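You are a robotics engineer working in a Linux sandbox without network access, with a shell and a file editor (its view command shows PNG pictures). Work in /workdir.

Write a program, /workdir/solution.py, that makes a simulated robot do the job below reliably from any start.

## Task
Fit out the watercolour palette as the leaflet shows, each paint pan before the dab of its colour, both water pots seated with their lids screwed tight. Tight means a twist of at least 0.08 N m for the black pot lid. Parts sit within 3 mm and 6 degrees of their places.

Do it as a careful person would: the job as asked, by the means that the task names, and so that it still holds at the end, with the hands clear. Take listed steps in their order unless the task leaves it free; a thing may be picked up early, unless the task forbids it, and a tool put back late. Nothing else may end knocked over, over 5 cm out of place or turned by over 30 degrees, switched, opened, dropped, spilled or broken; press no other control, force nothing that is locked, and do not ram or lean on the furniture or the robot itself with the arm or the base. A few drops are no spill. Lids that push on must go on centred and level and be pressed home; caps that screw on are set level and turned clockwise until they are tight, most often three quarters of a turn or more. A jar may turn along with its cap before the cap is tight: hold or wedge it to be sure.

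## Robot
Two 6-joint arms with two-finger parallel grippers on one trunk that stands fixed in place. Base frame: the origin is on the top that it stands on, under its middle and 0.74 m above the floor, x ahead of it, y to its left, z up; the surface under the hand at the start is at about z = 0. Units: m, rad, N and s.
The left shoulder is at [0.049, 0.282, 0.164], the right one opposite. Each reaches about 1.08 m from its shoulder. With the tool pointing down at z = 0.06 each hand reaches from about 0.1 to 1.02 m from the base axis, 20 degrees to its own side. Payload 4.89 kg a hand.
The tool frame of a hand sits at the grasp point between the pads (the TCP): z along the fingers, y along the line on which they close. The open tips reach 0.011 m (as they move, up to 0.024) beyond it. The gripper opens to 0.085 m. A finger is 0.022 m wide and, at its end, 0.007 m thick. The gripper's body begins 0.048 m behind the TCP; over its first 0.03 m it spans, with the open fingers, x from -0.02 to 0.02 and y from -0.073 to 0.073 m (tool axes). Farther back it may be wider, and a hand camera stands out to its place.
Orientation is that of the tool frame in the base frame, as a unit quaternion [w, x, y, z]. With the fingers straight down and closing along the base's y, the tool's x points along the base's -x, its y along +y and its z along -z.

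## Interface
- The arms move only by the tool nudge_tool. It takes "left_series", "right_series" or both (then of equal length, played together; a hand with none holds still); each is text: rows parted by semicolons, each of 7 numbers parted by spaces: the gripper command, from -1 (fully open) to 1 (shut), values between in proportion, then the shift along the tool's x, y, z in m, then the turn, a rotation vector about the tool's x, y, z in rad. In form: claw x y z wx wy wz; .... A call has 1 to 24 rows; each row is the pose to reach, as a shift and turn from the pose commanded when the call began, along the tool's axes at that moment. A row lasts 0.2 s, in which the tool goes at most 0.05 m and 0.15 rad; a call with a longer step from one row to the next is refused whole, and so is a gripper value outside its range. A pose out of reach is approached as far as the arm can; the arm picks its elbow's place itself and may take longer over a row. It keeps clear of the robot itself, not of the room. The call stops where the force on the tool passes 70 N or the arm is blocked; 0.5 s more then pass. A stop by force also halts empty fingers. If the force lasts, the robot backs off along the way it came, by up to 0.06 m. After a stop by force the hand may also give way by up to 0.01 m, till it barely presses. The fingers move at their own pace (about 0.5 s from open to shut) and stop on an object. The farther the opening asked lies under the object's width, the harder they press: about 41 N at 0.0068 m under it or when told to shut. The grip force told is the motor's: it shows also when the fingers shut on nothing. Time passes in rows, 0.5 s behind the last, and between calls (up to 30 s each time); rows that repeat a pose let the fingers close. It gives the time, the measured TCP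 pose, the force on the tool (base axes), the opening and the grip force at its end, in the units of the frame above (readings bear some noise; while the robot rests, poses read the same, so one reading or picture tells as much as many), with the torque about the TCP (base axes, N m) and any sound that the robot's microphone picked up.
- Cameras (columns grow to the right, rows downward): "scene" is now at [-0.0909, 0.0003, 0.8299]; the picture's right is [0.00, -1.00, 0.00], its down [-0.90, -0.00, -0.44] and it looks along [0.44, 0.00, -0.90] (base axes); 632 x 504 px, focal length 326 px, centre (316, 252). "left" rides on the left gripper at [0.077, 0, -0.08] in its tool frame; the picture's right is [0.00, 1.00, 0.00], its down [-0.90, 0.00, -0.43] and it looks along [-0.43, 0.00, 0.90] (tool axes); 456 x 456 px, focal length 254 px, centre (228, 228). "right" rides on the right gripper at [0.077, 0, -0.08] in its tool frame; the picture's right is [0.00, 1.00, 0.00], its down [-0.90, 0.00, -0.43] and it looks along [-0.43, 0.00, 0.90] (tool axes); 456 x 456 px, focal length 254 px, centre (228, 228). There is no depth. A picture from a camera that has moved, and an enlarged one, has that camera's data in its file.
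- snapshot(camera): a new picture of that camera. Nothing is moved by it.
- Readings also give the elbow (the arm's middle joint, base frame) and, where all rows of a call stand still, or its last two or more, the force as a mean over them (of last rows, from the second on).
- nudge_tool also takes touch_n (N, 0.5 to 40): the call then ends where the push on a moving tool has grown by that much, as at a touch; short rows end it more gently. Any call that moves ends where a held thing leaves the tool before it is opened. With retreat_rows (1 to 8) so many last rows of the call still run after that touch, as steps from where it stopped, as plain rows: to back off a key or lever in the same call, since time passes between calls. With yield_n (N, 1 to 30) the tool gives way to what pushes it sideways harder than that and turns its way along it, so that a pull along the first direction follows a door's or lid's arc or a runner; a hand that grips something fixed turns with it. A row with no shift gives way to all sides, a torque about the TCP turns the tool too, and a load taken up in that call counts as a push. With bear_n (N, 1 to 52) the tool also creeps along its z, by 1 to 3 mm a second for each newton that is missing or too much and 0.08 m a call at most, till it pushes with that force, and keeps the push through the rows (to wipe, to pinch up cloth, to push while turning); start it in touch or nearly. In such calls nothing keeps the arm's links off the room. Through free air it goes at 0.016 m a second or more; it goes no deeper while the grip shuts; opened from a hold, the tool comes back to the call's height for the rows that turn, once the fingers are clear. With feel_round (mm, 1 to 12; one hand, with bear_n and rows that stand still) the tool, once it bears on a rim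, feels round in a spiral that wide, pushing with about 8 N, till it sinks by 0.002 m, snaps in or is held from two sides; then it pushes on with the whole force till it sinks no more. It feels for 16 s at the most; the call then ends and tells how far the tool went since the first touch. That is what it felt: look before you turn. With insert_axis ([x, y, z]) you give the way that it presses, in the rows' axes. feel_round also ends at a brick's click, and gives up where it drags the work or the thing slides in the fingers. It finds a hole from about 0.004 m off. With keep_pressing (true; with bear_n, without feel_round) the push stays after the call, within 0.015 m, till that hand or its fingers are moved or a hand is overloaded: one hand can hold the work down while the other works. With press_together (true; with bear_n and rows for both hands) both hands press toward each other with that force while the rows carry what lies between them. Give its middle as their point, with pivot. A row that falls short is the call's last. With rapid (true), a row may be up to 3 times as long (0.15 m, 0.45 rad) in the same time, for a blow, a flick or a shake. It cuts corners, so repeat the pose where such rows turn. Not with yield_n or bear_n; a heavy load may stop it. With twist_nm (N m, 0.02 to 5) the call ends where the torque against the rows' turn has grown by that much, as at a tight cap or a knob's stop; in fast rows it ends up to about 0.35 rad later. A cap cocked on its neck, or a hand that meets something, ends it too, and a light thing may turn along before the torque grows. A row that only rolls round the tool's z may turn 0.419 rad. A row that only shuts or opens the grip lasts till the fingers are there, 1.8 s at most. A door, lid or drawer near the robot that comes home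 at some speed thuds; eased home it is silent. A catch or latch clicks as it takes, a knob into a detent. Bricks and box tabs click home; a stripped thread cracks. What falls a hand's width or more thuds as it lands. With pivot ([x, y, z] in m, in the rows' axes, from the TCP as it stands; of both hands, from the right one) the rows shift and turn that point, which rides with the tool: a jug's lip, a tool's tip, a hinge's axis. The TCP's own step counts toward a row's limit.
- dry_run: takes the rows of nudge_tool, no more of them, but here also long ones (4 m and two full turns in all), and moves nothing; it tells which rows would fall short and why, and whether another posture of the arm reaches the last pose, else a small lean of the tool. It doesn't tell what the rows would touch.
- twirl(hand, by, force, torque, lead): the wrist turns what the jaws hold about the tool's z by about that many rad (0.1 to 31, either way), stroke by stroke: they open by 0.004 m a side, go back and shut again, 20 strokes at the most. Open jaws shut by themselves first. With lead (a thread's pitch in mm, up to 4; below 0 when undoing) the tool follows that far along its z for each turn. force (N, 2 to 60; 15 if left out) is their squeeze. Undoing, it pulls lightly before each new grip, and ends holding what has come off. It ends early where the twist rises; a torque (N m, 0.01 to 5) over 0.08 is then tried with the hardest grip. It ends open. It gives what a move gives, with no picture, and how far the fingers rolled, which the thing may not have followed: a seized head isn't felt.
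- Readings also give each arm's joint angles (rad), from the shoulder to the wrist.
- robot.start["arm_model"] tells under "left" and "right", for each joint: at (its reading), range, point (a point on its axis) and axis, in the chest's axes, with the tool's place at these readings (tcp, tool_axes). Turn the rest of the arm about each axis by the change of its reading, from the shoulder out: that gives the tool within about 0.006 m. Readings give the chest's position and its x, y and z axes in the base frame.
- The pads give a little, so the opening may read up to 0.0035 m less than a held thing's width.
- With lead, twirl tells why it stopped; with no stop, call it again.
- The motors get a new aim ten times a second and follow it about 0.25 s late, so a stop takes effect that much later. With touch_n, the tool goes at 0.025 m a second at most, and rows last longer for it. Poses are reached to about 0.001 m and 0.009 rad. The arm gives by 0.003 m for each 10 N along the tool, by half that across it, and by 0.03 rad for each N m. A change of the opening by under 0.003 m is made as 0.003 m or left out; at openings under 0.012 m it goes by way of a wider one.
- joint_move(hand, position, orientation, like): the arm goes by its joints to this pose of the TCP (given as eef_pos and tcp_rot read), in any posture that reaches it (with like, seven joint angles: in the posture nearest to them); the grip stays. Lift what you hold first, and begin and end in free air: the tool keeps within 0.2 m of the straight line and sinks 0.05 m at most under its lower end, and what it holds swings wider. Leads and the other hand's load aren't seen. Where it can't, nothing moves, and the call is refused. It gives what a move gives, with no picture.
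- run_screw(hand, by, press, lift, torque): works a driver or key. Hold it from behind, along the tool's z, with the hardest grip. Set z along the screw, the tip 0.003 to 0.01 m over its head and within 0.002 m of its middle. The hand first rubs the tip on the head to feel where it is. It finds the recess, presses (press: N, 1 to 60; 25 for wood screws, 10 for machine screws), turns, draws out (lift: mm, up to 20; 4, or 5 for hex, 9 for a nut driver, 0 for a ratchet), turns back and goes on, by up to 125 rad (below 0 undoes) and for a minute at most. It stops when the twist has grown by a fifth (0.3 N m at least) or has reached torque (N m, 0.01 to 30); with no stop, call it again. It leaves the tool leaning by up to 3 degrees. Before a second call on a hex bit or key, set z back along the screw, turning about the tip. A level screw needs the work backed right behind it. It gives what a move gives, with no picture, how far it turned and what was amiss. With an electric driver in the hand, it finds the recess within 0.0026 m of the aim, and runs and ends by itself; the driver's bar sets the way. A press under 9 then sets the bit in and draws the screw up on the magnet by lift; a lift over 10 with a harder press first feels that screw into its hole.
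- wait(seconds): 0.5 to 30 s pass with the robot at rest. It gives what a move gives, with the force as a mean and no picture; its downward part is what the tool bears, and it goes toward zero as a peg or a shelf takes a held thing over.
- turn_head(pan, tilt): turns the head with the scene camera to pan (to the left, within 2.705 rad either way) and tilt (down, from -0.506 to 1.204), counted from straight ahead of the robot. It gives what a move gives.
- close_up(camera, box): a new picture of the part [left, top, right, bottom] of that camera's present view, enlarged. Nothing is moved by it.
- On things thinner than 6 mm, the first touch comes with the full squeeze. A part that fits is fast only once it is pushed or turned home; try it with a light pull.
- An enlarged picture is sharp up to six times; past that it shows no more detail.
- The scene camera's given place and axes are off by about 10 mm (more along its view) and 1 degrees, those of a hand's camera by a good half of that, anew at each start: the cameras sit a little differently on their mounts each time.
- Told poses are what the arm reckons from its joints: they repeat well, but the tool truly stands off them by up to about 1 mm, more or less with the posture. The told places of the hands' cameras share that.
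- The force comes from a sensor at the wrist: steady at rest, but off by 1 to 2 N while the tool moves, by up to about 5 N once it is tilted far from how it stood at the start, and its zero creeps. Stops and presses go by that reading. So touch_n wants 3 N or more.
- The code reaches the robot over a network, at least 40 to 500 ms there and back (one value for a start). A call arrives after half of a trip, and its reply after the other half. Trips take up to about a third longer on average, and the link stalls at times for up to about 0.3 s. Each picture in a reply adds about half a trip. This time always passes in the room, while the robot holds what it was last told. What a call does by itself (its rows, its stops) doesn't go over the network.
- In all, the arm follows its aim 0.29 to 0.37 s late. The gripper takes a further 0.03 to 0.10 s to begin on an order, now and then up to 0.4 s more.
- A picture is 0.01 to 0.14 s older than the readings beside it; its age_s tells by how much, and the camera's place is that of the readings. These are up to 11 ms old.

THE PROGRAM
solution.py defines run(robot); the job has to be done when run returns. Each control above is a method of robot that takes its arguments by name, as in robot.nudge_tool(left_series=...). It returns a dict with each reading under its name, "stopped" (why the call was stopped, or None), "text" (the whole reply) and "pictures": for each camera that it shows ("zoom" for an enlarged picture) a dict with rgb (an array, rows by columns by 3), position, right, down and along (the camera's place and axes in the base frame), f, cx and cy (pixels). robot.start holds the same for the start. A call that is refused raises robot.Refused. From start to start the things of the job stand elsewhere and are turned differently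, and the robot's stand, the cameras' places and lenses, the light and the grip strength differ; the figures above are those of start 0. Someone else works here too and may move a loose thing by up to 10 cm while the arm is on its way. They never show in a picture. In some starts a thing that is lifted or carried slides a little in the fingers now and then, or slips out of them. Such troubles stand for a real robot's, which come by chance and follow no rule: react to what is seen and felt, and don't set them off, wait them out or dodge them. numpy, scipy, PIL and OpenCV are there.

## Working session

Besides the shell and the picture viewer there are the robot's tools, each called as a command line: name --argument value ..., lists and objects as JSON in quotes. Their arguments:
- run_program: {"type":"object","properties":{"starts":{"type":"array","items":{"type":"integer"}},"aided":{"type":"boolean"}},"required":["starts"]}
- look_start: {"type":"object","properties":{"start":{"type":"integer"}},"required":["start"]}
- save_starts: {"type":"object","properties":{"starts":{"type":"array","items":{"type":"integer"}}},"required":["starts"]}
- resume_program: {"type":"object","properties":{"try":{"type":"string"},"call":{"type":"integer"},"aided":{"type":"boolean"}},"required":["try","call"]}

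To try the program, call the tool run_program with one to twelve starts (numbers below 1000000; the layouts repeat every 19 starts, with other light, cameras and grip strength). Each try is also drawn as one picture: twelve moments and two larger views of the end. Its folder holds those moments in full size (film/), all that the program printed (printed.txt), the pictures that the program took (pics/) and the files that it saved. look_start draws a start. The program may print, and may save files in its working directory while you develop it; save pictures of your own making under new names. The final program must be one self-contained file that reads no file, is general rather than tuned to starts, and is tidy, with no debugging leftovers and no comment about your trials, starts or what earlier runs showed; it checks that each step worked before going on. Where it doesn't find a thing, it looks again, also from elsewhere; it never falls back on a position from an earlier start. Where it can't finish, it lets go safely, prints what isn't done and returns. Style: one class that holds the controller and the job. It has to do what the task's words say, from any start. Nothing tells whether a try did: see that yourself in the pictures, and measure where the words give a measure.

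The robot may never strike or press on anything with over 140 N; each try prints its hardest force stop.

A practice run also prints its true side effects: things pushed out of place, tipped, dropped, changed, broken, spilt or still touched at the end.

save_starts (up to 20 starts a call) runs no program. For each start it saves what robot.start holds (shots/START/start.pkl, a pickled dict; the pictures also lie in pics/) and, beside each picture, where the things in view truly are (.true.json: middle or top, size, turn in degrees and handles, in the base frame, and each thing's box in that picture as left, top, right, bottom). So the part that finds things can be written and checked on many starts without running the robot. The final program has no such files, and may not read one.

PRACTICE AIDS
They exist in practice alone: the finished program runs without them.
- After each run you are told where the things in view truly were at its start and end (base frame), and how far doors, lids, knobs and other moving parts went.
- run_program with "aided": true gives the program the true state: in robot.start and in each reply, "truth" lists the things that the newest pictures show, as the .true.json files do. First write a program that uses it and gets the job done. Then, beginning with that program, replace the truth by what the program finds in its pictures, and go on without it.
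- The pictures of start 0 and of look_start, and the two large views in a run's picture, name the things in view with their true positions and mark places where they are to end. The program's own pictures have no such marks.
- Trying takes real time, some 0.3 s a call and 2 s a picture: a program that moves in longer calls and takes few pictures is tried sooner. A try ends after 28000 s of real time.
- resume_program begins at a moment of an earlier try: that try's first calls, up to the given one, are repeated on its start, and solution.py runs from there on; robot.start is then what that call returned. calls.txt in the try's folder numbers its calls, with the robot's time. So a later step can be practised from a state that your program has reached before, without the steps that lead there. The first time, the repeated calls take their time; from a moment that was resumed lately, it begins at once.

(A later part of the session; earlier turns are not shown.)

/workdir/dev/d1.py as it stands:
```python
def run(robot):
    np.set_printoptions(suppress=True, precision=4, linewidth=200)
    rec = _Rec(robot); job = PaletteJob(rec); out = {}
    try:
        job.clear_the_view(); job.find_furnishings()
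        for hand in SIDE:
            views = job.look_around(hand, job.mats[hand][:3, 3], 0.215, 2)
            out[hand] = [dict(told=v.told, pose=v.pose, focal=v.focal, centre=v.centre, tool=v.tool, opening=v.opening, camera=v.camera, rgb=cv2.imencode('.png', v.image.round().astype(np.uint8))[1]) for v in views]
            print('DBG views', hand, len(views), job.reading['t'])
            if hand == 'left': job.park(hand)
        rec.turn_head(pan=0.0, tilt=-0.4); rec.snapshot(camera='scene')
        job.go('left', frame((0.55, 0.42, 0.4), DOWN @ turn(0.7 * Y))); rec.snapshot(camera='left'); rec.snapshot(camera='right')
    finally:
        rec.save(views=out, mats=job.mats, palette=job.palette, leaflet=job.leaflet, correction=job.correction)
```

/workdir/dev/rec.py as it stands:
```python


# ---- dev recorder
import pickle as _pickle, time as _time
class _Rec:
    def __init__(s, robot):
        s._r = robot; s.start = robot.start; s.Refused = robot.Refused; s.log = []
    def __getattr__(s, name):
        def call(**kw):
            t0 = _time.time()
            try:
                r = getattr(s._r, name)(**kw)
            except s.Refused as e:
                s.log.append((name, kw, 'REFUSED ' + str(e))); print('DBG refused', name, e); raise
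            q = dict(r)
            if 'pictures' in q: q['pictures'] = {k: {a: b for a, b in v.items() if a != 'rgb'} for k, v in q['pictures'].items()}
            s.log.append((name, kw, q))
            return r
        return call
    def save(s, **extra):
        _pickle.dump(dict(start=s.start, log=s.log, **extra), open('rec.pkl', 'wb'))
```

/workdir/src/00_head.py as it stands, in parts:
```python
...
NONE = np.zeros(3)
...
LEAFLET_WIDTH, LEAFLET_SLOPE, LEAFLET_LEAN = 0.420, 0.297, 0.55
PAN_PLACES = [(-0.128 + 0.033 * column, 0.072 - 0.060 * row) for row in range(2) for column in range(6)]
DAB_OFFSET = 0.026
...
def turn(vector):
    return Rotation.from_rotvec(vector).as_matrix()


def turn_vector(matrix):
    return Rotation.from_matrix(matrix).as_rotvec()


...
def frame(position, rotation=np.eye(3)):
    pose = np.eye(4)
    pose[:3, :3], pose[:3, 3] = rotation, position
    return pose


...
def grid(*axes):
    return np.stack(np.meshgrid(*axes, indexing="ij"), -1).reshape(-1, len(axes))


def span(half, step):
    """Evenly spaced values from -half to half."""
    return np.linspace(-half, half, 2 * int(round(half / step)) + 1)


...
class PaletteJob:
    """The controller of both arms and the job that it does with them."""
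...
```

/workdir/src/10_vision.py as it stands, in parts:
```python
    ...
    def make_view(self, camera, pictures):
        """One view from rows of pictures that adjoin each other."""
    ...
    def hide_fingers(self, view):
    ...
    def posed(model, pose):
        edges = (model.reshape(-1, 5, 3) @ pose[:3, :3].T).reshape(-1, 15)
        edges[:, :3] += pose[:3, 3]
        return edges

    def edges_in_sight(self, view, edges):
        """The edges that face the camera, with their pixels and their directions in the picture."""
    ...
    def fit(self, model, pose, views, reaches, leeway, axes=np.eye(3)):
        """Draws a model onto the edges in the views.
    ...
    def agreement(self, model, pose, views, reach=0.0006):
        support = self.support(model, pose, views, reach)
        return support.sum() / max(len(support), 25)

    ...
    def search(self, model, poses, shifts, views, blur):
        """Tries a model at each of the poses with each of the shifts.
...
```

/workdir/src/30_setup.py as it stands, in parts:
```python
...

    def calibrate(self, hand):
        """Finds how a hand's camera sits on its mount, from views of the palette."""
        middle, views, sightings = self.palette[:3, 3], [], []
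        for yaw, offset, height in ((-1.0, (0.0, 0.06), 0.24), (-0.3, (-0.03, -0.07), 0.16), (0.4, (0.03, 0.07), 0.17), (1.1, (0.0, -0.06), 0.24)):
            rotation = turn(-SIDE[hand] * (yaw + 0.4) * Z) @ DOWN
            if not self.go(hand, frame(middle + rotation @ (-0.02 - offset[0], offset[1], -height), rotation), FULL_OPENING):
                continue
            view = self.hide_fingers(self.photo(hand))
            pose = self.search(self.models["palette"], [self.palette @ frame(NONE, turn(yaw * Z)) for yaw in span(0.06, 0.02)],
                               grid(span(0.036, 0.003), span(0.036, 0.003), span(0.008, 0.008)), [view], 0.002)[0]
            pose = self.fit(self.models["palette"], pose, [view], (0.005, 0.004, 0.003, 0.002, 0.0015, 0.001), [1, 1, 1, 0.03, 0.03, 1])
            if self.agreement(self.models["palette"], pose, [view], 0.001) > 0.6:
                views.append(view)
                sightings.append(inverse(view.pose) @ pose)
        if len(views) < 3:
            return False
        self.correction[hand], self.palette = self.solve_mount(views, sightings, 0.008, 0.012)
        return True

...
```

View /workdir/start0/pics/000_scene.png

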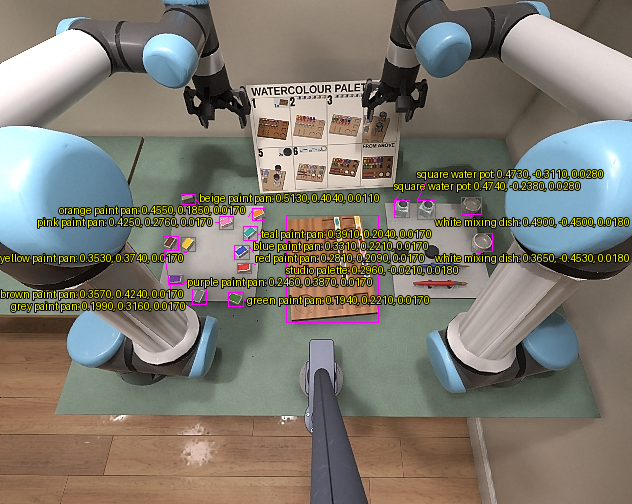

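```bash
cd /workdir; cat runs/008_start15/calls.txt | cut -c1-150 | head -30; cat runs/008_start15/pics/026_left.json; python -c "
import pickle
d=pickle.load(open('runs/008_start15/rec.pkl','rb'))
print(d.keys()); print(d['start'].keys())
for t in d['start']['truth']: print(t)
for i,(n,k,r) in enumerate(d['log'][:12]): print(i,n,list(r.keys()) if isinstance(r,dict) else r)
"
```

```text
1 3.8 s nudge_tool
2 6.8 s nudge_tool
3 7.9 s turn_head
4 8.0 s snapshot
5 8.1 s close_up
6 10.7 s dry_run
7 14.4 s nudge_tool
8 14.5 s snapshot
9 14.9 s dry_run
10 17.1 s nudge_tool
11 17.1 s snapshot
12 17.6 s dry_run
13 19.7 s nudge_tool
14 19.8 s snapshot
15 20.2 s dry_run
16 22.3 s nudge_tool
17 22.4 s snapshot
18 22.8 s dry_run
19 26.4 s nudge_tool
20 26.5 s dry_run
21 29.0 s nudge_tool
22 29.1 s snapshot
23 29.5 s dry_run
24 31.6 s nudge_tool
25 31.7 s snapshot
26 32.1 s dry_run
27 34.2 s nudge_tool
28 34.3 s snapshot
29 34.7 s dry_run
30 36.9 s nudge_tool
{"position": [0.2081, 0.1311, 0.3402], "right": [-0.5595, 0.8289, -0.0017], "down": [0.7476, 0.5055, 0.4308], "along": [0.3579, 0.2397, -0.9024], "f": 253.6, "cx": 228.0, "cy": 228.0, "age_s": 0.047}dict_keys(['start', 'log', 'views', 'mats', 'palette', 'leaflet', 'correction'])
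dict_keys(['stopped', 'text', 't', 'left_eef_pos', 'left_tcp_rot', 'left_force', 'left_ft_torque', 'left_gripper_width', 'left_grip_force', 'left_joint angles', 'left_elbow', 'right_eef_pos', 'right_tcp_rot', 'right_force', 'right_ft_torque', 'right_gripper_width', 'right_grip_force', 'right_joint angles', 'right_elbow', 'chest position', 'chest axes', 'head pan, tilt', 'truth', 'pictures', 'arm_model'])
{'name': 'studio palette', 'centre': [0.289, 0.113, 0.018], 'size': [0.296, 0.22, 0.036], 'yaw': -8.0, 'tilt': 0, 'foot_top_z': [0.0, 0.036]}
{'name': 'yellow paint pan', 'centre': [0.377, 0.453, 0.017], 'size': [0.021, 0.032, 0.015], 'yaw': -36.0, 'tilt': 0, 'foot_top_z': [0.009, 0.024]}
{'name': 'pink paint pan', 'centre': [0.459, 0.516, 0.015], 'size': [0.021, 0.032, 0.015], 'yaw': -118.0, 'tilt': 25, 'foot_top_z': [0.0, 0.029]}
{'name': 'teal paint pan', 'centre': [0.176, 0.415, 0.017], 'size': [0.021, 0.032, 0.015], 'yaw': -42.0, 'tilt': 0, 'foot_top_z': [0.009, 0.024]}
{'name': 'green paint pan', 'centre': [0.161, 0.287, 0.017], 'size': [0.021, 0.032, 0.015], 'yaw': 52.0, 'tilt': 0, 'foot_top_z': [0.009, 0.024]}
{'name': 'beige paint pan', 'centre': [0.461, 0.412, 0.014], 'size': [0.021, 0.032, 0.015], 'yaw': 79.0, 'tilt': 24, 'foot_top_z': [0.0, 0.028]}
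{'name': 'brown paint pan', 'centre': [0.257, 0.388, 0.017], 'size': [0.021, 0.032, 0.015], 'yaw': -139.0, 'tilt': 0, 'foot_top_z': [0.009, 0.024]}
{'name': 'grey paint pan', 'centre': [0.395, 0.304, 0.017], 'size': [0.021, 0.032, 0.015], 'yaw': -4.0, 'tilt': 0, 'foot_top_z': [0.009, 0.024]}
{'name': 'black paint pan', 'centre': [0.226, 0.309, 0.017], 'size': [0.021, 0.032, 0.015], 'yaw': -74.0, 'tilt': 0, 'foot_top_z': [0.009, 0.024]}
{'name': 'square water pot', 'centre': [0.343, -0.17, 0.028], 'size': [0.036, 0.036, 0.038], 'yaw': 26.0, 'tilt': 0, 'foot_top_z': [0.009, 0.047]}
{'name': 'white mixing dish', 'centre': [0.362, -0.315, 0.018], 'size': [0.05, 0.05, 0.018], 'yaw': -92.0, 'tilt': 0, 'foot_top_z': [0.009, 0.027]}
{'name': 'square water pot', 'centre': [0.413, -0.203, 0.028], 'size': [0.036, 0.036, 0.038], 'yaw': -39.0, 'tilt': 0, 'foot_top_z': [0.009, 0.047]}
{'name': 'white mixing dish', 'centre': [0.283, -0.341, 0.018], 'size': [0.05, 0.05, 0.018], 'yaw': 91.0, 'tilt': 0, 'foot_top_z': [0.009, 0.027]}
{'name': 'red watercolour brush', 'centre': [0.151, -0.217, 0.023], 'size': [0.145, 0.012, 0.012], 'yaw': -92.0, 'tilt': 0, 'foot_top_z': [0.017, 0.029]}
{'name': 'blue watercolour brush', 'centre': [0.2, -0.234, 0.023], 'size': [0.145, 0.012, 0.012], 'yaw': -92.0, 'tilt': 0, 'foot_top_z': [0.017, 0.029]}
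{'name': 'black pot lid', 'centre': [0.25, -0.146, 0.016], 'size': [0.037, 0.037, 0.015], 'yaw': -123.0, 'tilt': 0, 'foot_top_z': [0.009, 0.024]}
0 nudge_tool ['stopped', 'text', 't', 'left_eef_pos', 'left_tcp_rot', 'left_force', 'left_ft_torque', 'left_gripper_width', 'left_grip_force', 'left_joint angles', 'left_elbow', 'right_eef_pos', 'right_tcp_rot', 'right_force', 'right_ft_torque', 'right_gripper_width', 'right_grip_force', 'right_joint angles', 'right_elbow', "left joints allow a turn about the tool's z of", 'chest position', 'chest axes', 'head pan, tilt', 'truth', 'pictures']
1 nudge_tool ['stopped', 'text', 't', 'left_eef_pos', 'left_tcp_rot', 'left_force', 'left_ft_torque', 'left_gripper_width', 'left_grip_force', 'left_joint angles', 'left_elbow', 'right_eef_pos', 'right_tcp_rot', 'right_force', 'right_ft_torque', 'right_gripper_width', 'right_grip_force', 'right_joint angles', 'right_elbow', "right joints allow a turn about the tool's z of", 'chest position', 'chest axes', 'head pan, tilt', 'truth', 'pictures']
2 turn_head ['stopped', 'text', 't', 'left_eef_pos', 'left_tcp_rot', 'left_force', 'left_ft_torque', 'left_gripper_width', 'left_grip_force', 'left_joint angles', 'left_elbow', 'right_eef_pos', 'right_tcp_rot', 'right_force', 'right_ft_torque', 'right_gripper_width', 'right_grip_force', 'right_joint angles', 'right_elbow', 'chest position', 'chest axes', 'head pan, tilt', 'truth', 'pictures']
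3 snapshot ['stopped', 'text', 'taken', 'truth', 'pictures']
4 close_up ['stopped', 'text', '2.00 times; it has an f, cx and cy of its own', 'truth', 'pictures']
5 dry_run ['stopped', 'text', 'every row is in reach', 'truth', 'pictures']
6 nudge_tool ['stopped', 'text', 't', 'left_eef_pos', 'left_tcp_rot', 'left_force', 'left_ft_torque', 'left_gripper_width', 'left_grip_force', 'left_joint angles', 'left_elbow', 'right_eef_pos', 'right_tcp_rot', 'right_force', 'right_ft_torque', 'right_gripper_width', 'right_grip_force', 'right_joint angles', 'right_elbow', "right joints allow a turn about the tool's z of", 'chest position', 'chest axes', 'head pan, tilt', 'truth', 'pictures']
7 snapshot ['stopped', 'text', 'taken', 'truth', 'pictures']
8 dry_run ['stopped', 'text', 'every row is in reach', 'truth', 'pictures']
9 nudge_tool ['stopped', 'text', 't', 'left_eef_pos', 'left_tcp_rot', 'left_force', 'left_ft_torque', 'left_gripper_width', 'left_grip_force', 'left_joint angles', 'left_elbow', 'right_eef_pos', 'right_tcp_rot', 'right_force', 'right_ft_torque', 'right_gripper_width', 'right_grip_force', 'right_joint angles', 'right_elbow', "right joints allow a turn about the tool's z of", 'chest position', 'chest axes', 'head pan, tilt', 'truth', 'pictures']
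10 snapshot ['stopped', 'text', 'taken', 'truth', 'pictures']
11 dry_run ['stopped', 'text', 'every row is in reach', 'truth', 'pictures']
```

```bash
cd /workdir; cat > dev/off.py <<'EOF'
"""offline helpers: build the class from src, load recorded runs"""
import glob, json, pickle, os, sys, time
import numpy as np, cv2
from PIL import Image
np.set_printoptions(suppress=True, precision=4, linewidth=200)
_src = ''.join(open(f).read() for f in sorted(glob.glob('/workdir/src/*.py')))
open('/tmp/sol_off.py','w').write(_src)
exec(compile(_src, '/tmp/sol_off.py', 'exec'), globals())
class Fake:
    class Refused(Exception): pass
    def __init__(s, start): s.start = start
def load(run):
    d = pickle.load(open(f'{run}/rec.pkl','rb'))
    job = PaletteJob(Fake(d['start']))
    return d, job
def pic(path):
    j = json.load(open(path.replace('.png','.json')))
    j['rgb'] = np.array(Image.open(path).convert('RGB'))
    return j
def draw(job, view, items, scale=1):
    im = np.clip(view.image,0,255).astype(np.uint8).copy()
    if scale != 1: im = cv2.resize(im, None, fx=scale, fy=scale, interpolation=cv2.INTER_CUBIC)
    for model, pose, col in items:
        e, px, al = job.edges_in_sight(view, job.posed(model, pose))
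        for p in px: cv2.circle(im, tuple(((p+0.5)*scale-0.5).round().astype(int).tolist()), 1, col, -1)
    return im
def show(im, path='/tmp/v.png'):
    Image.fromarray(im).save(path)
EOF
cat > dev/c1.py <<'EOF'
exec(open('/workdir/dev/off.py').read())
for run in ('runs/008_start15','runs/008_start2'):
  d, job = load(run)
  print([ (t['centre'], t['yaw']) for t in d['start']['truth'] if 'palette' in t['name']])
  for hand in ('right','left'):
    files = sorted(glob.glob(f'{run}/pics/*_{hand}.png'))[1:5]
    job.palette = d['palette']; job.correction[hand] = d['correction'][hand]
    for f in files:
        v = job.hide_fingers(job.make_view(hand, [[pic(f)]]))
        pose = job.fit(job.models['pockets'], job.palette, [v], (0.005, 0.004, 0.003, 0.002, 0.0015, 0.001,0.001), [1,1,1,1,1,1])
        print(hand, f[-14:], pose[:3,3]*1000, turn_vector(pose[:3,:3])*1000, job.agreement(job.models['pockets'], pose, [v], 0.001))
EOF
python dev/c1.py
```

```text
[([0.289, 0.113, 0.018], -8.0)]
right /010_right.png [288.7427 112.6793  19.8229] [  -0.6986    0.3166 -146.5569] 0.9533671
right /013_right.png [288.7794 113.027   19.6876] [   4.0199   -1.4734 -147.5474] 0.9074605
right /017_right.png [288.5481 113.0382  19.7179] [   0.1363   -2.0267 -147.1612] 0.8712124
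right /020_right.png [289.0159 112.7387  19.7554] [   2.1609    0.5694 -147.0721] 0.95028096
left s/026_left.png [288.199  110.5255  19.8619] [   5.8295   -4.2057 -182.8068] 0.96259046
left s/030_left.png [291.1084 110.7402  19.8774] [   5.2775   -5.8736 -182.7646] 0.9362271
left s/033_left.png [287.7091 116.0235  19.414 ] [  -1.4312   -1.308  -182.2261] 0.91826105
left s/037_left.png [289.1702 112.1978  19.6337] [  -1.3403    0.0356 -182.8672] 0.93707395
[([0.366, -0.023, 0.018], -94.0)]
right /010_right.png [366.5862 -22.552   20.1038] [    1.4407     2.0081 -1638.0428] 0.9129837
right /013_right.png [366.5652 -22.7633  19.5915] [    0.2758     1.6127 -1637.5755] 0.87850976
right /017_right.png [366.6957 -22.7038  20.159 ] [   -1.7273    -1.6003 -1638.0575] 0.8934488
right /020_right.png [366.457  -22.6154  19.9012] [    0.4869     0.1949 -1637.4779] 0.9248763
left s/026_left.png [365.495  -23.1017  19.8412] [    5.5242    -4.2138 -1641.2202] 0.9052786
left s/030_left.png [365.6757 -23.3556  19.7252] [    2.8513    -0.2165 -1640.5379] 0.9350934
left s/033_left.png [365.6843 -23.2642  19.8185] [   -1.1794    -1.0462 -1640.7907] 0.8920192
left s/037_left.png [365.4386 -23.2186  19.6315] [    2.046      0.7869 -1641.0292] 0.94576836
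```

```bash
cd /workdir; cat > dev/c2.py <<'EOF'
exec(open('/workdir/dev/off.py').read())
run='runs/008_start15'
d, job = load(run)
hand='left'
files = sorted(glob.glob(f'{run}/pics/*_{hand}.png'))[1:5]
job.palette = frame((0.2888,0.1128,0.02), turn(-0.147*Z))
ims=[]
for f in files:
    view = job.hide_fingers(job.make_view(hand, [[pic(f)]]))
    self=job
    pose = self.search(self.models["palette"], [self.palette @ frame(NONE, turn(yaw * Z)) for yaw in span(0.06, 0.02)],
                               grid(span(0.036, 0.003), span(0.036, 0.003), span(0.008, 0.008)), [view], 0.002)[0]
    print('search', pose[:3,3]*1000, turn_vector(pose[:3,:3])*1000)
    pose = self.fit(self.models["palette"], pose, [view], (0.005, 0.004, 0.003, 0.002, 0.0015, 0.001), [1, 1, 1, 0.03, 0.03, 1])
    print(pose[:3,3]*1000, turn_vector(pose[:3,:3])*1000, job.agreement(job.models['palette'], pose, [view], 0.001))
    pose = self.fit(self.models["pockets"], pose, [view], (0.002, 0.0015, 0.001), [1, 1, 1, 0.03, 0.03, 1])
    print(pose[:3,3]*1000, turn_vector(pose[:3,:3])*1000, job.agreement(job.models['pockets'], pose, [view], 0.001))
    ims.append(draw(job, view, [(job.models['palette'], pose, (0,255,0))]))
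show(np.vstack([np.hstack(ims[:2]), np.hstack(ims[2:])]))
for n,k,r in d['log'][18:32]:
    if n=='nudge_tool': print(r['left_eef_pos'], r['left_tcp_rot'], r['left_joint angles'])
EOF
python dev/c2.py
```

```text
search [297.8 109.8  20. ] [   0.    0. -147.]
[297.9308 108.7616  20.3489] [  -4.5746   -8.5152 -150.4305] 0.97776127
[297.7948 108.8022  20.147 ] [  -3.3591   -9.2165 -150.6705] 0.9636548
search [294.8 103.8  20. ] [   0.    0. -147.]
[293.7508 105.5514  19.03  ] [  -8.4373   -2.1889 -149.7846] 0.97691566
[293.5558 105.5542  18.698 ] [  -4.821    -4.1295 -150.5704] 0.93744886
search [321.8 100.8  20. ] [   0.    0. -147.]
[320.2828 100.864   20.0712] [  -6.07      5.9502 -150.5421] 0.7236737
[320.447  100.8936  19.8919] [  -8.1228    3.9394 -149.9101] 0.6193447
search [282.8 109.8  20. ] [   0.    0. -147.]
[282.8011 108.6057  18.8848] [  -1.1923   11.4582 -150.4102] 0.9728123
[282.6739 108.6233  18.6322] [  -1.1239   10.7877 -150.7392] 0.9370832
[0.4798, 0.3698, 0.3397] [0.0, 0.0, 1.0, 0.001] [-0.202, -0.216, 0.0, 1.78, 1.564, 1.573, -0.204]
[0.271, 0.1737, 0.2598] [0.0, -0.293, 0.956, -0.001] [0.435, -0.478, 0.0, 2.15, 1.674, 1.569, 1.031]
[0.2717, 0.0441, 0.1799] [-0.002, 0.05, 0.999, 0.001] [0.742, -0.106, 0.0, 2.11, 2.0, 1.571, 0.642]
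[0.3733, 0.1254, 0.1893] [0.0, 0.388, 0.922, 0.0] [0.438, -0.122, 0.0, 2.098, 1.976, 1.571, -0.36]
[0.2306, 0.0891, 0.2597] [-0.001, 0.68, 0.733, -0.001] [0.726, -0.333, 0.0, 2.068, 1.733, 1.569, -0.77]
```

View /tmp/v.png

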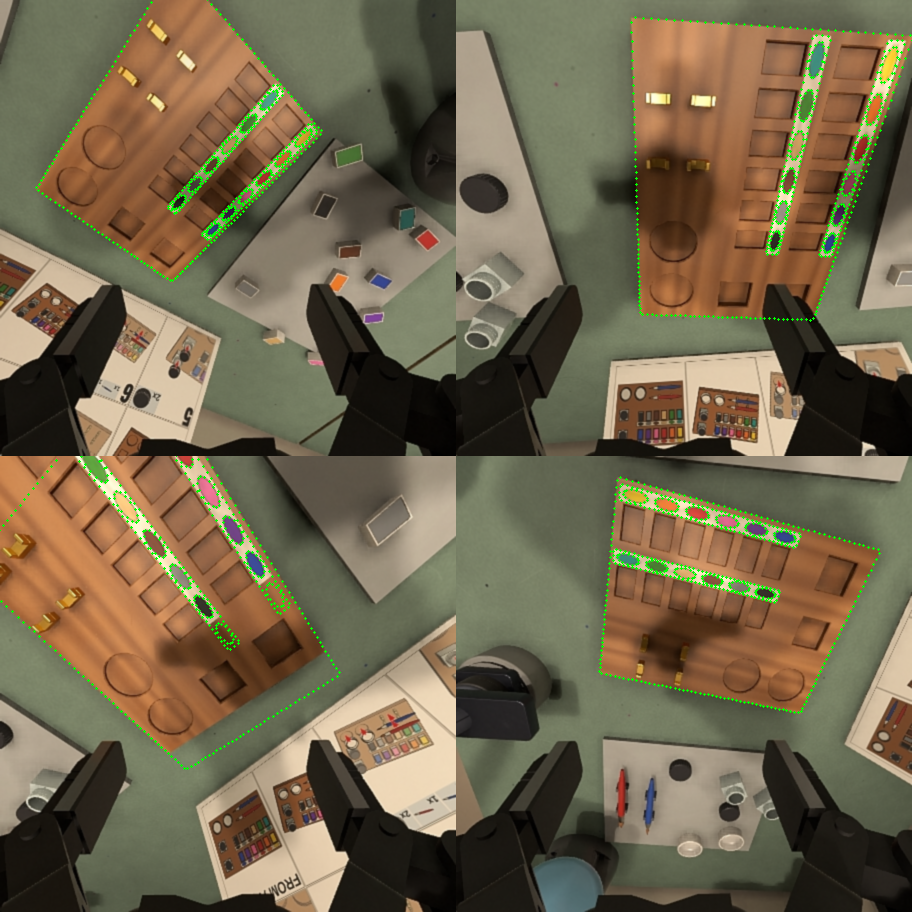

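```bash
cd /workdir; python - <<'EOF'
s=open('src/30_setup.py').read()
old=s[s.index('            pose = self.search(self.models["palette"], [self.palette @ frame(NONE, turn(yaw * Z)) for yaw in span(0.06'):s.index('                views.append(view)\n                sightings')]
new='''            pose, score = self.sight_palette(view)
            if score > 0.8:
'''
s=s.replace(old,new)
s=s.replace('''    def calibrate(self, hand):''','''    def sight_palette(self, view):
        """The palette's pose as one view of a hand's camera has it, and how well it fits."""
        model = self.models["palette"]
        guesses = [self.palette @ frame(NONE, turn(yaw * Z)) for yaw in span(0.06, 0.02)]
        best = self.search(model, guesses, grid(span(0.036, 0.003), span(0.036, 0.003), span(0.008, 0.008)), [view], 0.002)[0]
        poses = [self.fit(model, best @ frame(columns * PAN_PITCH * X), [view], (0.005, 0.004, 0.003, 0.002, 0.0015, 0.001),
                          [1, 1, 1, 0.03, 0.03, 1]) for columns in (-1, 0, 1)]
        scores = [self.agreement(model, pose, [view], 0.001) for pose in poses]
        return poses[np.argmax(scores)], max(scores)

    def calibrate(self, hand):''')
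open('src/30_setup.py','w').write(s)
s=open('src/00_head.py').read()
s=s.replace('PAN_PLACES = [(-0.128 + 0.033 * column','PAN_PITCH = 0.033\nPAN_PLACES = [(-0.128 + PAN_PITCH * column')
open('src/00_head.py','w').write(s)
EOF
cat src/*.py dev/rec.py dev/d1.py > solution.py; python -c "import solution"
```

```text
(no output)
```

run_program --starts '[0,1,3,4,5,6,7,8]' --aided true

```text
start 0: the program ran to its end; ended at 64 s after 75 calls; force stops 0; side effects: none; picture: runs/009_start0/film.png
truly, at the start (base frame, m): studio palette middle [0.296, -0.021, 0.018], turned -174.0 degrees; yellow paint pan middle [0.353, 0.374, 0.017], turned -118.0 degrees; orange paint pan middle [0.455, 0.185, 0.017], turned 30.0 degrees; red paint pan middle [0.281, 0.209, 0.017], turned 8.0 degrees; pink paint pan middle [0.425, 0.276, 0.017], turned 28.0 degrees; purple paint pan middle [0.246, 0.387, 0.017], turned -178.0 degrees; blue paint pan middle [0.331, 0.221, 0.017], turned 43.0 degrees; teal paint pan middle [0.391, 0.204, 0.017], turned -132.0 degrees; green paint pan middle [0.194, 0.221, 0.017], turned -22.0 degrees; beige paint pan middle [0.513, 0.404, 0.011], turned 23.0 degrees; brown paint pan middle [0.357, 0.424, 0.017], turned -111.0 degrees; grey paint pan middle [0.199, 0.316, 0.017], turned -105.0 degrees; square water pot middle [0.474, -0.238, 0.028], turned -103.0 degrees; white mixing dish middle [0.49, -0.45, 0.018], turned -117.0 degrees; square water pot middle [0.473, -0.311, 0.028], turned 56.0 degrees; white mixing dish middle [0.365, -0.453, 0.018], turned -170.0 degrees
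truly, at the end (base frame, m): studio palette middle [0.296, -0.021, 0.018], turned -174.0 degrees; yellow paint pan middle [0.353, 0.374, 0.017], turned -118.0 degrees; orange paint pan middle [0.455, 0.185, 0.017], turned 30.0 degrees; red paint pan middle [0.281, 0.209, 0.017], turned 8.0 degrees; pink paint pan middle [0.425, 0.276, 0.017], turned 28.0 degrees; purple paint pan middle [0.246, 0.387, 0.017], turned -178.0 degrees; blue paint pan middle [0.331, 0.221, 0.017], turned 43.0 degrees; teal paint pan middle [0.391, 0.204, 0.017], turned -132.0 degrees; green paint pan middle [0.194, 0.221, 0.017], turned -22.0 degrees; beige paint pan middle [0.513, 0.404, 0.011], turned 23.0 degrees; brown paint pan middle [0.357, 0.424, 0.017], turned -111.0 degrees; grey paint pan middle [0.199, 0.316, 0.017], turned -105.0 degrees; black paint pan middle [0.194, 0.437, 0.015], turned 36.0 degrees; square water pot middle [0.474, -0.238, 0.028], turned -103.0 degrees; white mixing dish middle [0.49, -0.45, 0.018], turned -117.0 degrees; square water pot middle [0.473, -0.311, 0.028], turned 56.0 degrees
DBG palette 0.91969836 leaflet 0.9207868
DBG cal True [-0.0043  0.002   0.0012] [ 0.0017 -0.0051  0.0017] [ 0.2971 -0.0218  0.02  ]
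DBG cal True [ 0.0055 -0.0045  0.0034] [ 0.0039  0.0026 -0.0009] [ 0.2959 -0.0212  0.02  ]
DBG mat 0.80645984 [0.3394 0.3036 0.009 ]
DBG mat 0.74851435 [ 0.3517 -0.3246  0.009 ]
DBG views left 3 46.6
DBG views right 3 57.7

start 1: the program ran to its end; ended at 89 s after 75 calls; force stops 0; side effects: none; picture: runs/009_start1/film.png
truly, at the start (base frame, m): studio palette middle [0.318, -0.015, 0.018], turned -90.0 degrees; yellow paint pan middle [0.49, 0.411, 0.017], turned -97.0 degrees; orange paint pan middle [0.406, 0.144, 0.011], turned 149.0 degrees; red paint pan middle [0.238, 0.424, 0.017], turned 76.0 degrees; pink paint pan middle [0.449, 0.358, 0.017], turned 175.0 degrees; purple paint pan middle [0.355, 0.357, 0.017], turned -120.0 degrees; blue paint pan middle [0.435, 0.229, 0.017], turned -177.0 degrees; teal paint pan middle [0.209, 0.167, 0.017], turned 57.0 degrees; green paint pan middle [0.395, 0.273, 0.017], turned -101.0 degrees; beige paint pan middle [0.31, 0.422, 0.017], turned -161.0 degrees; brown paint pan middle [0.427, 0.435, 0.012], turned 91.0 degrees; grey paint pan middle [0.276, 0.166, 0.017], turned -100.0 degrees; black paint pan middle [0.269, 0.229, 0.017], turned 166.0 degrees; square water pot middle [0.417, -0.235, 0.028], turned -73.0 degrees; white mixing dish middle [0.498, -0.398, 0.015], turned -71.0 degrees; square water pot middle [0.455, -0.314, 0.028], turned -18.0 degrees
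truly, at the end (base frame, m): studio palette middle [0.318, -0.015, 0.018], turned -90.0 degrees; yellow paint pan middle [0.49, 0.411, 0.017], turned -97.0 degrees; orange paint pan middle [0.406, 0.144, 0.011], turned 149.0 degrees; red paint pan middle [0.238, 0.424, 0.017], turned 76.0 degrees; pink paint pan middle [0.449, 0.358, 0.017], turned 175.0 degrees; purple paint pan middle [0.355, 0.357, 0.017], turned -120.0 degrees; blue paint pan middle [0.435, 0.229, 0.017], turned -177.0 degrees; teal paint pan middle [0.209, 0.167, 0.017], turned 57.0 degrees; green paint pan middle [0.395, 0.273, 0.017], turned -101.0 degrees; beige paint pan middle [0.31, 0.422, 0.017], turned -161.0 degrees; brown paint pan middle [0.427, 0.435, 0.012], turned 91.0 degrees; grey paint pan middle [0.276, 0.166, 0.017], turned -100.0 degrees; black paint pan middle [0.269, 0.229, 0.017], turned 166.0 degrees; square water pot middle [0.417, -0.235, 0.028], turned -73.0 degrees; white mixing dish middle [0.498, -0.398, 0.015], turned -71.0 degrees; square water pot middle [0.455, -0.314, 0.028], turned -18.0 degrees
DBG palette 0.91426927 leaflet 0.99025977
DBG cal True [-0.001  -0.0058 -0.0058] [ 0.0041 -0.0089 -0.0022] [ 0.3184 -0.0145  0.02  ]
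DBG cal True [-0.0052  0.0048 -0.0016] [ 0.0057 -0.0025  0.0018] [ 0.3178 -0.0154  0.02  ]
DBG mat 0.7184673 [0.3527 0.2946 0.009 ]
DBG mat 0.69360286 [ 0.3274 -0.3331  0.009 ]
DBG views left 3 60.9
DBG views right 3 79.1

start 3: the program ran to its end; ended at 60 s after 75 calls; force stops 0; side effects: none; picture: runs/009_start3/film.png
truly, at the start (base frame, m): studio palette middle [0.358, 0.022, 0.018], turned -179.0 degrees; yellow paint pan middle [0.449, 0.433, 0.014], turned -19.0 degrees; orange paint pan middle [0.327, 0.222, 0.017], turned 39.0 degrees; red paint pan middle [0.192, 0.223, 0.012], turned 5.0 degrees; pink paint pan middle [0.321, 0.366, 0.017], turned 146.0 degrees; purple paint pan middle [0.407, 0.363, 0.017], turned 93.0 degrees; blue paint pan middle [0.344, 0.438, 0.011], turned -84.0 degrees; teal paint pan middle [0.517, 0.306, 0.011], turned -9.0 degrees; beige paint pan middle [0.331, 0.281, 0.017], turned 48.0 degrees; brown paint pan middle [0.357, 0.168, 0.017], turned -128.0 degrees; grey paint pan middle [0.472, 0.367, 0.017], turned -90.0 degrees; black paint pan middle [0.251, 0.269, 0.017], turned 83.0 degrees; square water pot middle [0.428, -0.236, 0.028], turned -80.0 degrees; white mixing dish middle [0.488, -0.421, 0.015], turned -100.0 degrees; square water pot middle [0.367, -0.313, 0.028], turned 75.0 degrees; white mixing dish middle [0.356, -0.459, 0.016], turned 68.0 degrees
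truly, at the end (base frame, m): studio palette middle [0.358, 0.022, 0.018], turned -179.0 degrees; yellow paint pan middle [0.449, 0.433, 0.014], turned -19.0 degrees; orange paint pan middle [0.327, 0.222, 0.017], turned 39.0 degrees; red paint pan middle [0.192, 0.223, 0.012], turned 5.0 degrees; pink paint pan middle [0.321, 0.366, 0.017], turned 146.0 degrees; purple paint pan middle [0.407, 0.363, 0.017], turned 93.0 degrees; blue paint pan middle [0.344, 0.438, 0.011], turned -84.0 degrees; teal paint pan middle [0.517, 0.306, 0.011], turned -9.0 degrees; green paint pan middle [0.195, 0.341, 0.014], turned -122.0 degrees; beige paint pan middle [0.331, 0.281, 0.017], turned 48.0 degrees; brown paint pan middle [0.357, 0.168, 0.017], turned -128.0 degrees; grey paint pan middle [0.472, 0.367, 0.017], turned -90.0 degrees; black paint pan middle [0.251, 0.269, 0.017], turned 83.0 degrees; square water pot middle [0.428, -0.236, 0.028], turned -80.0 degrees; white mixing dish middle [0.488, -0.421, 0.015], turned -100.0 degrees; square water pot middle [0.367, -0.313, 0.028], turned 75.0 degrees
DBG palette 0.9107362 leaflet 0.8562176
DBG cal True [-0.002  -0.0046  0.0032] [ 0.0041 -0.0013  0.0073] [0.3578 0.0225 0.02  ]
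DBG cal True [0.0005 0.0078 0.0011] [ 0.0037 -0.0069 -0.0029] [0.3584 0.0215 0.02  ]
DBG mat 0.77983713 [0.3529 0.2946 0.009 ]
DBG mat 0.6820672 [ 0.3291 -0.3213  0.009 ]
DBG views left 3 44.2
DBG views right 3 54.2

start 4: the program ran to its end; ended at 58 s after 75 calls; force stops 0; side effects: none; picture: runs/009_start4/film.png
truly, at the start (base frame, m): studio palette middle [0.326, -0.018, 0.018], turned -89.0 degrees; yellow paint pan middle [0.311, 0.194, 0.017], turned -81.0 degrees; orange paint pan middle [0.48, 0.382, 0.017], turned 134.0 degrees; red paint pan middle [0.214, 0.175, 0.017], turned 32.0 degrees; pink paint pan middle [0.379, 0.318, 0.017], turned -105.0 degrees; purple paint pan middle [0.298, 0.423, 0.017], turned -94.0 degrees; blue paint pan middle [0.449, 0.284, 0.017], turned 91.0 degrees; teal paint pan middle [0.315, 0.317, 0.017], turned 168.0 degrees; green paint pan middle [0.433, 0.166, 0.017], turned 81.0 degrees; beige paint pan middle [0.381, 0.268, 0.017], turned 106.0 degrees; brown paint pan middle [0.426, 0.356, 0.017], turned -18.0 degrees; grey paint pan middle [0.194, 0.377, 0.013], turned -142.0 degrees; black paint pan middle [0.37, 0.168, 0.017], turned -70.0 degrees; square water pot middle [0.294, -0.226, 0.028], turned -132.0 degrees; white mixing dish middle [0.505, -0.42, 0.018], turned 147.0 degrees; square water pot middle [0.488, -0.314, 0.028], turned -76.0 degrees
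truly, at the end (base frame, m): studio palette middle [0.326, -0.018, 0.018], turned -89.0 degrees; yellow paint pan middle [0.311, 0.194, 0.017], turned -81.0 degrees; orange paint pan middle [0.48, 0.382, 0.017], turned 134.0 degrees; red paint pan middle [0.214, 0.175, 0.017], turned 32.0 degrees; pink paint pan middle [0.379, 0.318, 0.017], turned -105.0 degrees; purple paint pan middle [0.298, 0.423, 0.017], turned -94.0 degrees; blue paint pan middle [0.449, 0.284, 0.017], turned 91.0 degrees; teal paint pan middle [0.315, 0.317, 0.017], turned 168.0 degrees; green paint pan middle [0.433, 0.166, 0.017], turned 81.0 degrees; beige paint pan middle [0.381, 0.268, 0.017], turned 106.0 degrees; brown paint pan middle [0.426, 0.356, 0.017], turned -18.0 degrees; grey paint pan middle [0.194, 0.377, 0.013], turned -142.0 degrees; black paint pan middle [0.37, 0.168, 0.017], turned -70.0 degrees; square water pot middle [0.294, -0.226, 0.028], turned -132.0 degrees; white mixing dish middle [0.505, -0.42, 0.018], turned 147.0 degrees; square water pot middle [0.488, -0.314, 0.028], turned -76.0 degrees
DBG palette 0.90284276 leaflet 0.73546636
DBG cal True [ 0.0031 -0.001   0.0005] [-0.0013  0.0031 -0.0043] [ 0.3265 -0.0186  0.02  ]
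DBG cal True [-0.      0.0016 -0.0002] [0.0048 0.0112 0.0023] [ 0.3256 -0.0186  0.02  ]
DBG mat 0.762932 [0.3517 0.2937 0.009 ]
DBG mat 0.61207676 [ 0.3913 -0.3406  0.009 ]
DBG views left 3 42.9
DBG views right 3 52.2

start 5: the program ran to its end; ended at 59 s after 75 calls; force stops 0; side effects: none; picture: runs/009_start5/film.png
truly, at the start (base frame, m): studio palette middle [0.29, -0.022, 0.018], turned -86.0 degrees; yellow paint pan middle [0.479, 0.174, 0.017], turned 128.0 degrees; orange paint pan middle [0.484, 0.269, 0.017], turned 168.0 degrees; red paint pan middle [0.38, 0.402, 0.017], turned 88.0 degrees; pink paint pan middle [0.463, 0.42, 0.017], turned 167.0 degrees; purple paint pan middle [0.347, 0.254, 0.017], turned 88.0 degrees; teal paint pan middle [0.289, 0.267, 0.017], turned 161.0 degrees; green paint pan middle [0.42, 0.148, 0.008], turned 89.0 degrees; beige paint pan middle [0.363, 0.342, 0.017], turned -36.0 degrees; brown paint pan middle [0.317, 0.17, 0.017], turned -132.0 degrees; grey paint pan middle [0.526, 0.403, 0.011], turned 162.0 degrees; black paint pan middle [0.428, 0.361, 0.017], turned -95.0 degrees; square water pot middle [0.451, -0.338, 0.028], turned 80.0 degrees; white mixing dish middle [0.465, -0.439, 0.017], turned -45.0 degrees; square water pot middle [0.325, -0.335, 0.028], turned -75.0 degrees; white mixing dish middle [0.213, -0.461, 0.018], turned 50.0 degrees
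truly, at the end (base frame, m): studio palette middle [0.29, -0.022, 0.018], turned -86.0 degrees; yellow paint pan middle [0.479, 0.174, 0.017], turned 128.0 degrees; orange paint pan middle [0.484, 0.269, 0.017], turned 168.0 degrees; red paint pan middle [0.38, 0.402, 0.017], turned 88.0 degrees; pink paint pan middle [0.463, 0.42, 0.017], turned 167.0 degrees; purple paint pan middle [0.347, 0.254, 0.017], turned 88.0 degrees; blue paint pan middle [0.194, 0.432, 0.012], turned 171.0 degrees; teal paint pan middle [0.289, 0.267, 0.017], turned 161.0 degrees; green paint pan middle [0.42, 0.148, 0.008], turned 89.0 degrees; beige paint pan middle [0.363, 0.342, 0.017], turned -36.0 degrees; brown paint pan middle [0.317, 0.17, 0.017], turned -132.0 degrees; grey paint pan middle [0.526, 0.403, 0.011], turned 162.0 degrees; black paint pan middle [0.428, 0.361, 0.017], turned -95.0 degrees; square water pot middle [0.451, -0.338, 0.028], turned 80.0 degrees; white mixing dish middle [0.465, -0.439, 0.017], turned -45.0 degrees; square water pot middle [0.325, -0.335, 0.028], turned -75.0 degrees
DBG palette 0.90247047 leaflet 0.8734477
DBG cal True [ 0.0024 -0.0007  0.0113] [ 0.0078 -0.0168  0.0052] [ 0.2893 -0.0217  0.02  ]
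DBG cal True [-0.0043 -0.0025 -0.0078] [0.0144 0.0086 0.0015] [ 0.2899 -0.0222  0.02  ]
DBG mat 0.8045333 [0.3519 0.2942 0.009 ]
DBG mat 0.7191926 [ 0.322  -0.3509  0.009 ]
DBG views left 3 43.6
DBG views right 3 53.7

start 6: the program ran to its end; ended at 66 s after 75 calls; force stops 0; side effects: none; picture: runs/009_start6/film.png
truly, at the start (base frame, m): studio palette middle [0.301, 0.029, 0.018], turned -91.0 degrees; yellow paint pan middle [0.456, 0.388, 0.017], turned -107.0 degrees; orange paint pan middle [0.307, 0.216, 0.017], turned -154.0 degrees; red paint pan middle [0.41, 0.464, 0.017], turned 40.0 degrees; pink paint pan middle [0.233, 0.315, 0.017], turned 171.0 degrees; purple paint pan middle [0.412, 0.274, 0.017], turned 100.0 degrees; blue paint pan middle [0.319, 0.293, 0.017], turned -47.0 degrees; teal paint pan middle [0.442, 0.338, 0.017], turned -82.0 degrees; brown paint pan middle [0.364, 0.47, 0.017], turned 16.0 degrees; grey paint pan middle [0.444, 0.227, 0.017], turned -32.0 degrees; black paint pan middle [0.513, 0.359, 0.013], turned 35.0 degrees; square water pot middle [0.306, -0.193, 0.028], turned 13.0 degrees; white mixing dish middle [0.422, -0.372, 0.018], turned 23.0 degrees; square water pot middle [0.455, -0.274, 0.028], turned 30.0 degrees; white mixing dish middle [0.33, -0.386, 0.018], turned -140.0 degrees; red watercolour brush middle [0.204, -0.263, 0.023], turned -92.0 degrees
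truly, at the end (base frame, m): studio palette middle [0.301, 0.029, 0.018], turned -91.0 degrees; yellow paint pan middle [0.456, 0.388, 0.017], turned -107.0 degrees; orange paint pan middle [0.307, 0.216, 0.017], turned -154.0 degrees; red paint pan middle [0.41, 0.464, 0.017], turned 40.0 degrees; pink paint pan middle [0.233, 0.315, 0.017], turned 171.0 degrees; purple paint pan middle [0.412, 0.274, 0.017], turned 100.0 degrees; blue paint pan middle [0.319, 0.293, 0.017], turned -47.0 degrees; teal paint pan middle [0.442, 0.338, 0.017], turned -82.0 degrees; green paint pan middle [0.259, 0.416, 0.017], turned 126.0 degrees; beige paint pan middle [0.218, 0.497, 0.011], turned -44.0 degrees; brown paint pan middle [0.364, 0.47, 0.017], turned 16.0 degrees; grey paint pan middle [0.444, 0.227, 0.017], turned -32.0 degrees; black paint pan middle [0.513, 0.359, 0.013], turned 35.0 degrees; square water pot middle [0.306, -0.193, 0.028], turned 13.0 degrees; white mixing dish middle [0.422, -0.372, 0.018], turned 23.0 degrees; square water pot middle [0.455, -0.274, 0.028], turned 30.0 degrees
DBG palette 0.9061512 leaflet 0.9886838
DBG cal True [-0.0063 -0.0015  0.009 ] [-0.0056 -0.0023  0.0068] [0.3003 0.0279 0.02  ]
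DBG cal True [ 0.0001 -0.0044  0.0063] [ 0.0057  0.0026 -0.0005] [0.3019 0.0288 0.02  ]
DBG mat 0.73836017 [0.3528 0.345  0.009 ]
DBG mat 0.7902653 [ 0.3203 -0.2754  0.009 ]
DBG views left 3 47.7
DBG views right 3 59.8

start 7: the program ran to its end; ended at 71 s after 75 calls; force stops 0; side effects: none; picture: runs/009_start7/film.png
truly, at the start (base frame, m): studio palette middle [0.306, -0.025, 0.018], turned -13.0 degrees; yellow paint pan middle [0.334, 0.377, 0.017], turned -79.0 degrees; orange paint pan middle [0.476, 0.24, 0.017], turned 122.0 degrees; red paint pan middle [0.476, 0.34, 0.017], turned 70.0 degrees; pink paint pan middle [0.482, 0.154, 0.011], turned -91.0 degrees; purple paint pan middle [0.345, 0.316, 0.017], turned -70.0 degrees; blue paint pan middle [0.315, 0.229, 0.017], turned -67.0 degrees; teal paint pan middle [0.45, 0.431, 0.014], turned 16.0 degrees; green paint pan middle [0.405, 0.345, 0.017], turned -88.0 degrees; beige paint pan middle [0.195, 0.306, 0.014], turned -52.0 degrees; brown paint pan middle [0.397, 0.424, 0.017], turned 77.0 degrees; grey paint pan middle [0.281, 0.419, 0.017], turned 106.0 degrees; black paint pan middle [0.4, 0.201, 0.017], turned -119.0 degrees; square water pot middle [0.399, -0.35, 0.028], turned 15.0 degrees; white mixing dish middle [0.481, -0.417, 0.018], turned -40.0 degrees; square water pot middle [0.46, -0.329, 0.028], turned 74.0 degrees
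truly, at the end (base frame, m): studio palette middle [0.306, -0.025, 0.018], turned -13.0 degrees; yellow paint pan middle [0.334, 0.377, 0.017], turned -79.0 degrees; orange paint pan middle [0.476, 0.24, 0.017], turned 122.0 degrees; red paint pan middle [0.476, 0.34, 0.017], turned 70.0 degrees; pink paint pan middle [0.482, 0.154, 0.011], turned -91.0 degrees; purple paint pan middle [0.345, 0.316, 0.017], turned -70.0 degrees; blue paint pan middle [0.315, 0.229, 0.017], turned -67.0 degrees; teal paint pan middle [0.45, 0.431, 0.014], turned 16.0 degrees; green paint pan middle [0.405, 0.345, 0.017], turned -88.0 degrees; beige paint pan middle [0.195, 0.306, 0.014], turned -52.0 degrees; brown paint pan middle [0.397, 0.424, 0.017], turned 77.0 degrees; grey paint pan middle [0.281, 0.419, 0.017], turned 106.0 degrees; black paint pan middle [0.4, 0.201, 0.017], turned -119.0 degrees; square water pot middle [0.399, -0.35, 0.028], turned 15.0 degrees; white mixing dish middle [0.481, -0.417, 0.018], turned -40.0 degrees; square water pot middle [0.46, -0.329, 0.028], turned 74.0 degrees
DBG palette 0.90677905 leaflet 0.98784834
DBG cal True [-0.0027  0.0022 -0.0078] [-0.0007 -0.0052  0.0007] [ 0.3058 -0.0246  0.02  ]
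DBG cal True [ 0.0052 -0.0035 -0.0078] [ 0.     -0.0008  0.0026] [ 0.3057 -0.0258  0.02  ]
DBG mat 0.77626735 [0.352  0.2943 0.009 ]
DBG mat 0.80004025 [ 0.3537 -0.3256  0.009 ]
DBG views left 3 50.2
DBG views right 3 63.5

start 8: the program ran to its end; ended at 87 s after 75 calls; force stops 0; side effects: none; picture: runs/009_start8/film.png
truly, at the start (base frame, m): studio palette middle [0.328, -0.011, 0.018], turned 176.0 degrees; yellow paint pan middle [0.322, 0.368, 0.017], turned -8.0 degrees; orange paint pan middle [0.417, 0.203, 0.017], turned 89.0 degrees; red paint pan middle [0.507, 0.311, 0.013], turned -32.0 degrees; pink paint pan middle [0.4, 0.425, 0.017], turned 141.0 degrees; purple paint pan middle [0.321, 0.422, 0.017], turned 101.0 degrees; teal paint pan middle [0.52, 0.269, 0.011], turned -32.0 degrees; green paint pan middle [0.19, 0.229, 0.014], turned 43.0 degrees; beige paint pan middle [0.295, 0.201, 0.017], turned 55.0 degrees; brown paint pan middle [0.207, 0.352, 0.017], turned 91.0 degrees; grey paint pan middle [0.392, 0.333, 0.017], turned -123.0 degrees; black paint pan middle [0.272, 0.254, 0.017], turned 93.0 degrees; square water pot middle [0.243, -0.193, 0.028], turned -100.0 degrees; white mixing dish middle [0.39, -0.185, 0.018], turned -180.0 degrees; square water pot middle [0.204, -0.399, 0.028], turned -77.0 degrees; white mixing dish middle [0.356, -0.353, 0.018], turned -176.0 degrees
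truly, at the end (base frame, m): studio palette middle [0.328, -0.011, 0.018], turned 176.0 degrees; yellow paint pan middle [0.322, 0.368, 0.017], turned -8.0 degrees; orange paint pan middle [0.417, 0.203, 0.017], turned 89.0 degrees; red paint pan middle [0.507, 0.311, 0.013], turned -32.0 degrees; pink paint pan middle [0.4, 0.425, 0.017], turned 141.0 degrees; purple paint pan middle [0.321, 0.422, 0.017], turned 101.0 degrees; blue paint pan middle [0.258, 0.41, 0.017], turned 110.0 degrees; teal paint pan middle [0.52, 0.269, 0.011], turned -32.0 degrees; green paint pan middle [0.19, 0.229, 0.014], turned 43.0 degrees; beige paint pan middle [0.295, 0.201, 0.017], turned 55.0 degrees; brown paint pan middle [0.207, 0.352, 0.017], turned 91.0 degrees; grey paint pan middle [0.392, 0.333, 0.017], turned -123.0 degrees; black paint pan middle [0.272, 0.254, 0.017], turned 93.0 degrees; square water pot middle [0.243, -0.193, 0.028], turned -100.0 degrees; white mixing dish middle [0.39, -0.185, 0.018], turned -180.0 degrees; square water pot middle [0.204, -0.399, 0.028], turned -77.0 degrees
DBG palette 0.8848813 leaflet 0.76766855
DBG cal True [ 0.0074  0.0017 -0.0019] [-0.0028 -0.0079  0.0011] [ 0.3285 -0.0109  0.02  ]
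DBG cal True [-0.0024 -0.0004  0.0007] [ 0.0035 -0.0037  0.0048] [ 0.3275 -0.0114  0.02  ]
DBG mat 0.6522294 [0.3498 0.3116 0.009 ]
DBG mat 0.4977734 [ 0.3118 -0.2934  0.009 ]
DBG views left 3 59.5
DBG views right 3 77.7
```

```bash
cd /workdir; ls -la --time-style=full-iso runs/009_start*/rec.pkl
```

```text
-rw-r--r-- 1 agent agent 7262785 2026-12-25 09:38:14.533932630 +0000 runs/009_start0/rec.pkl
-rw-r--r-- 1 agent agent 7461293 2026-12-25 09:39:10.896531200 +0000 runs/009_start1/rec.pkl
-rw-r--r-- 1 agent agent 6793782 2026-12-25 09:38:12.208528394 +0000 runs/009_start3/rec.pkl
-rw-r--r-- 1 agent agent 7014126 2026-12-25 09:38:05.496528073 +0000 runs/009_start4/rec.pkl
-rw-r--r-- 1 agent agent 7295789 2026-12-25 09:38:46.780530047 +0000 runs/009_start5/rec.pkl
-rw-r--r-- 1 agent agent 7282336 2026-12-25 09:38:43.230974662 +0000 runs/009_start6/rec.pkl
-rw-r--r-- 1 agent agent 6900418 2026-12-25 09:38:22.480528885 +0000 runs/009_start7/rec.pkl
-rw-r--r-- 1 agent agent 7989858 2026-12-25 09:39:04.479057744 +0000 runs/009_start8/rec.pkl
```

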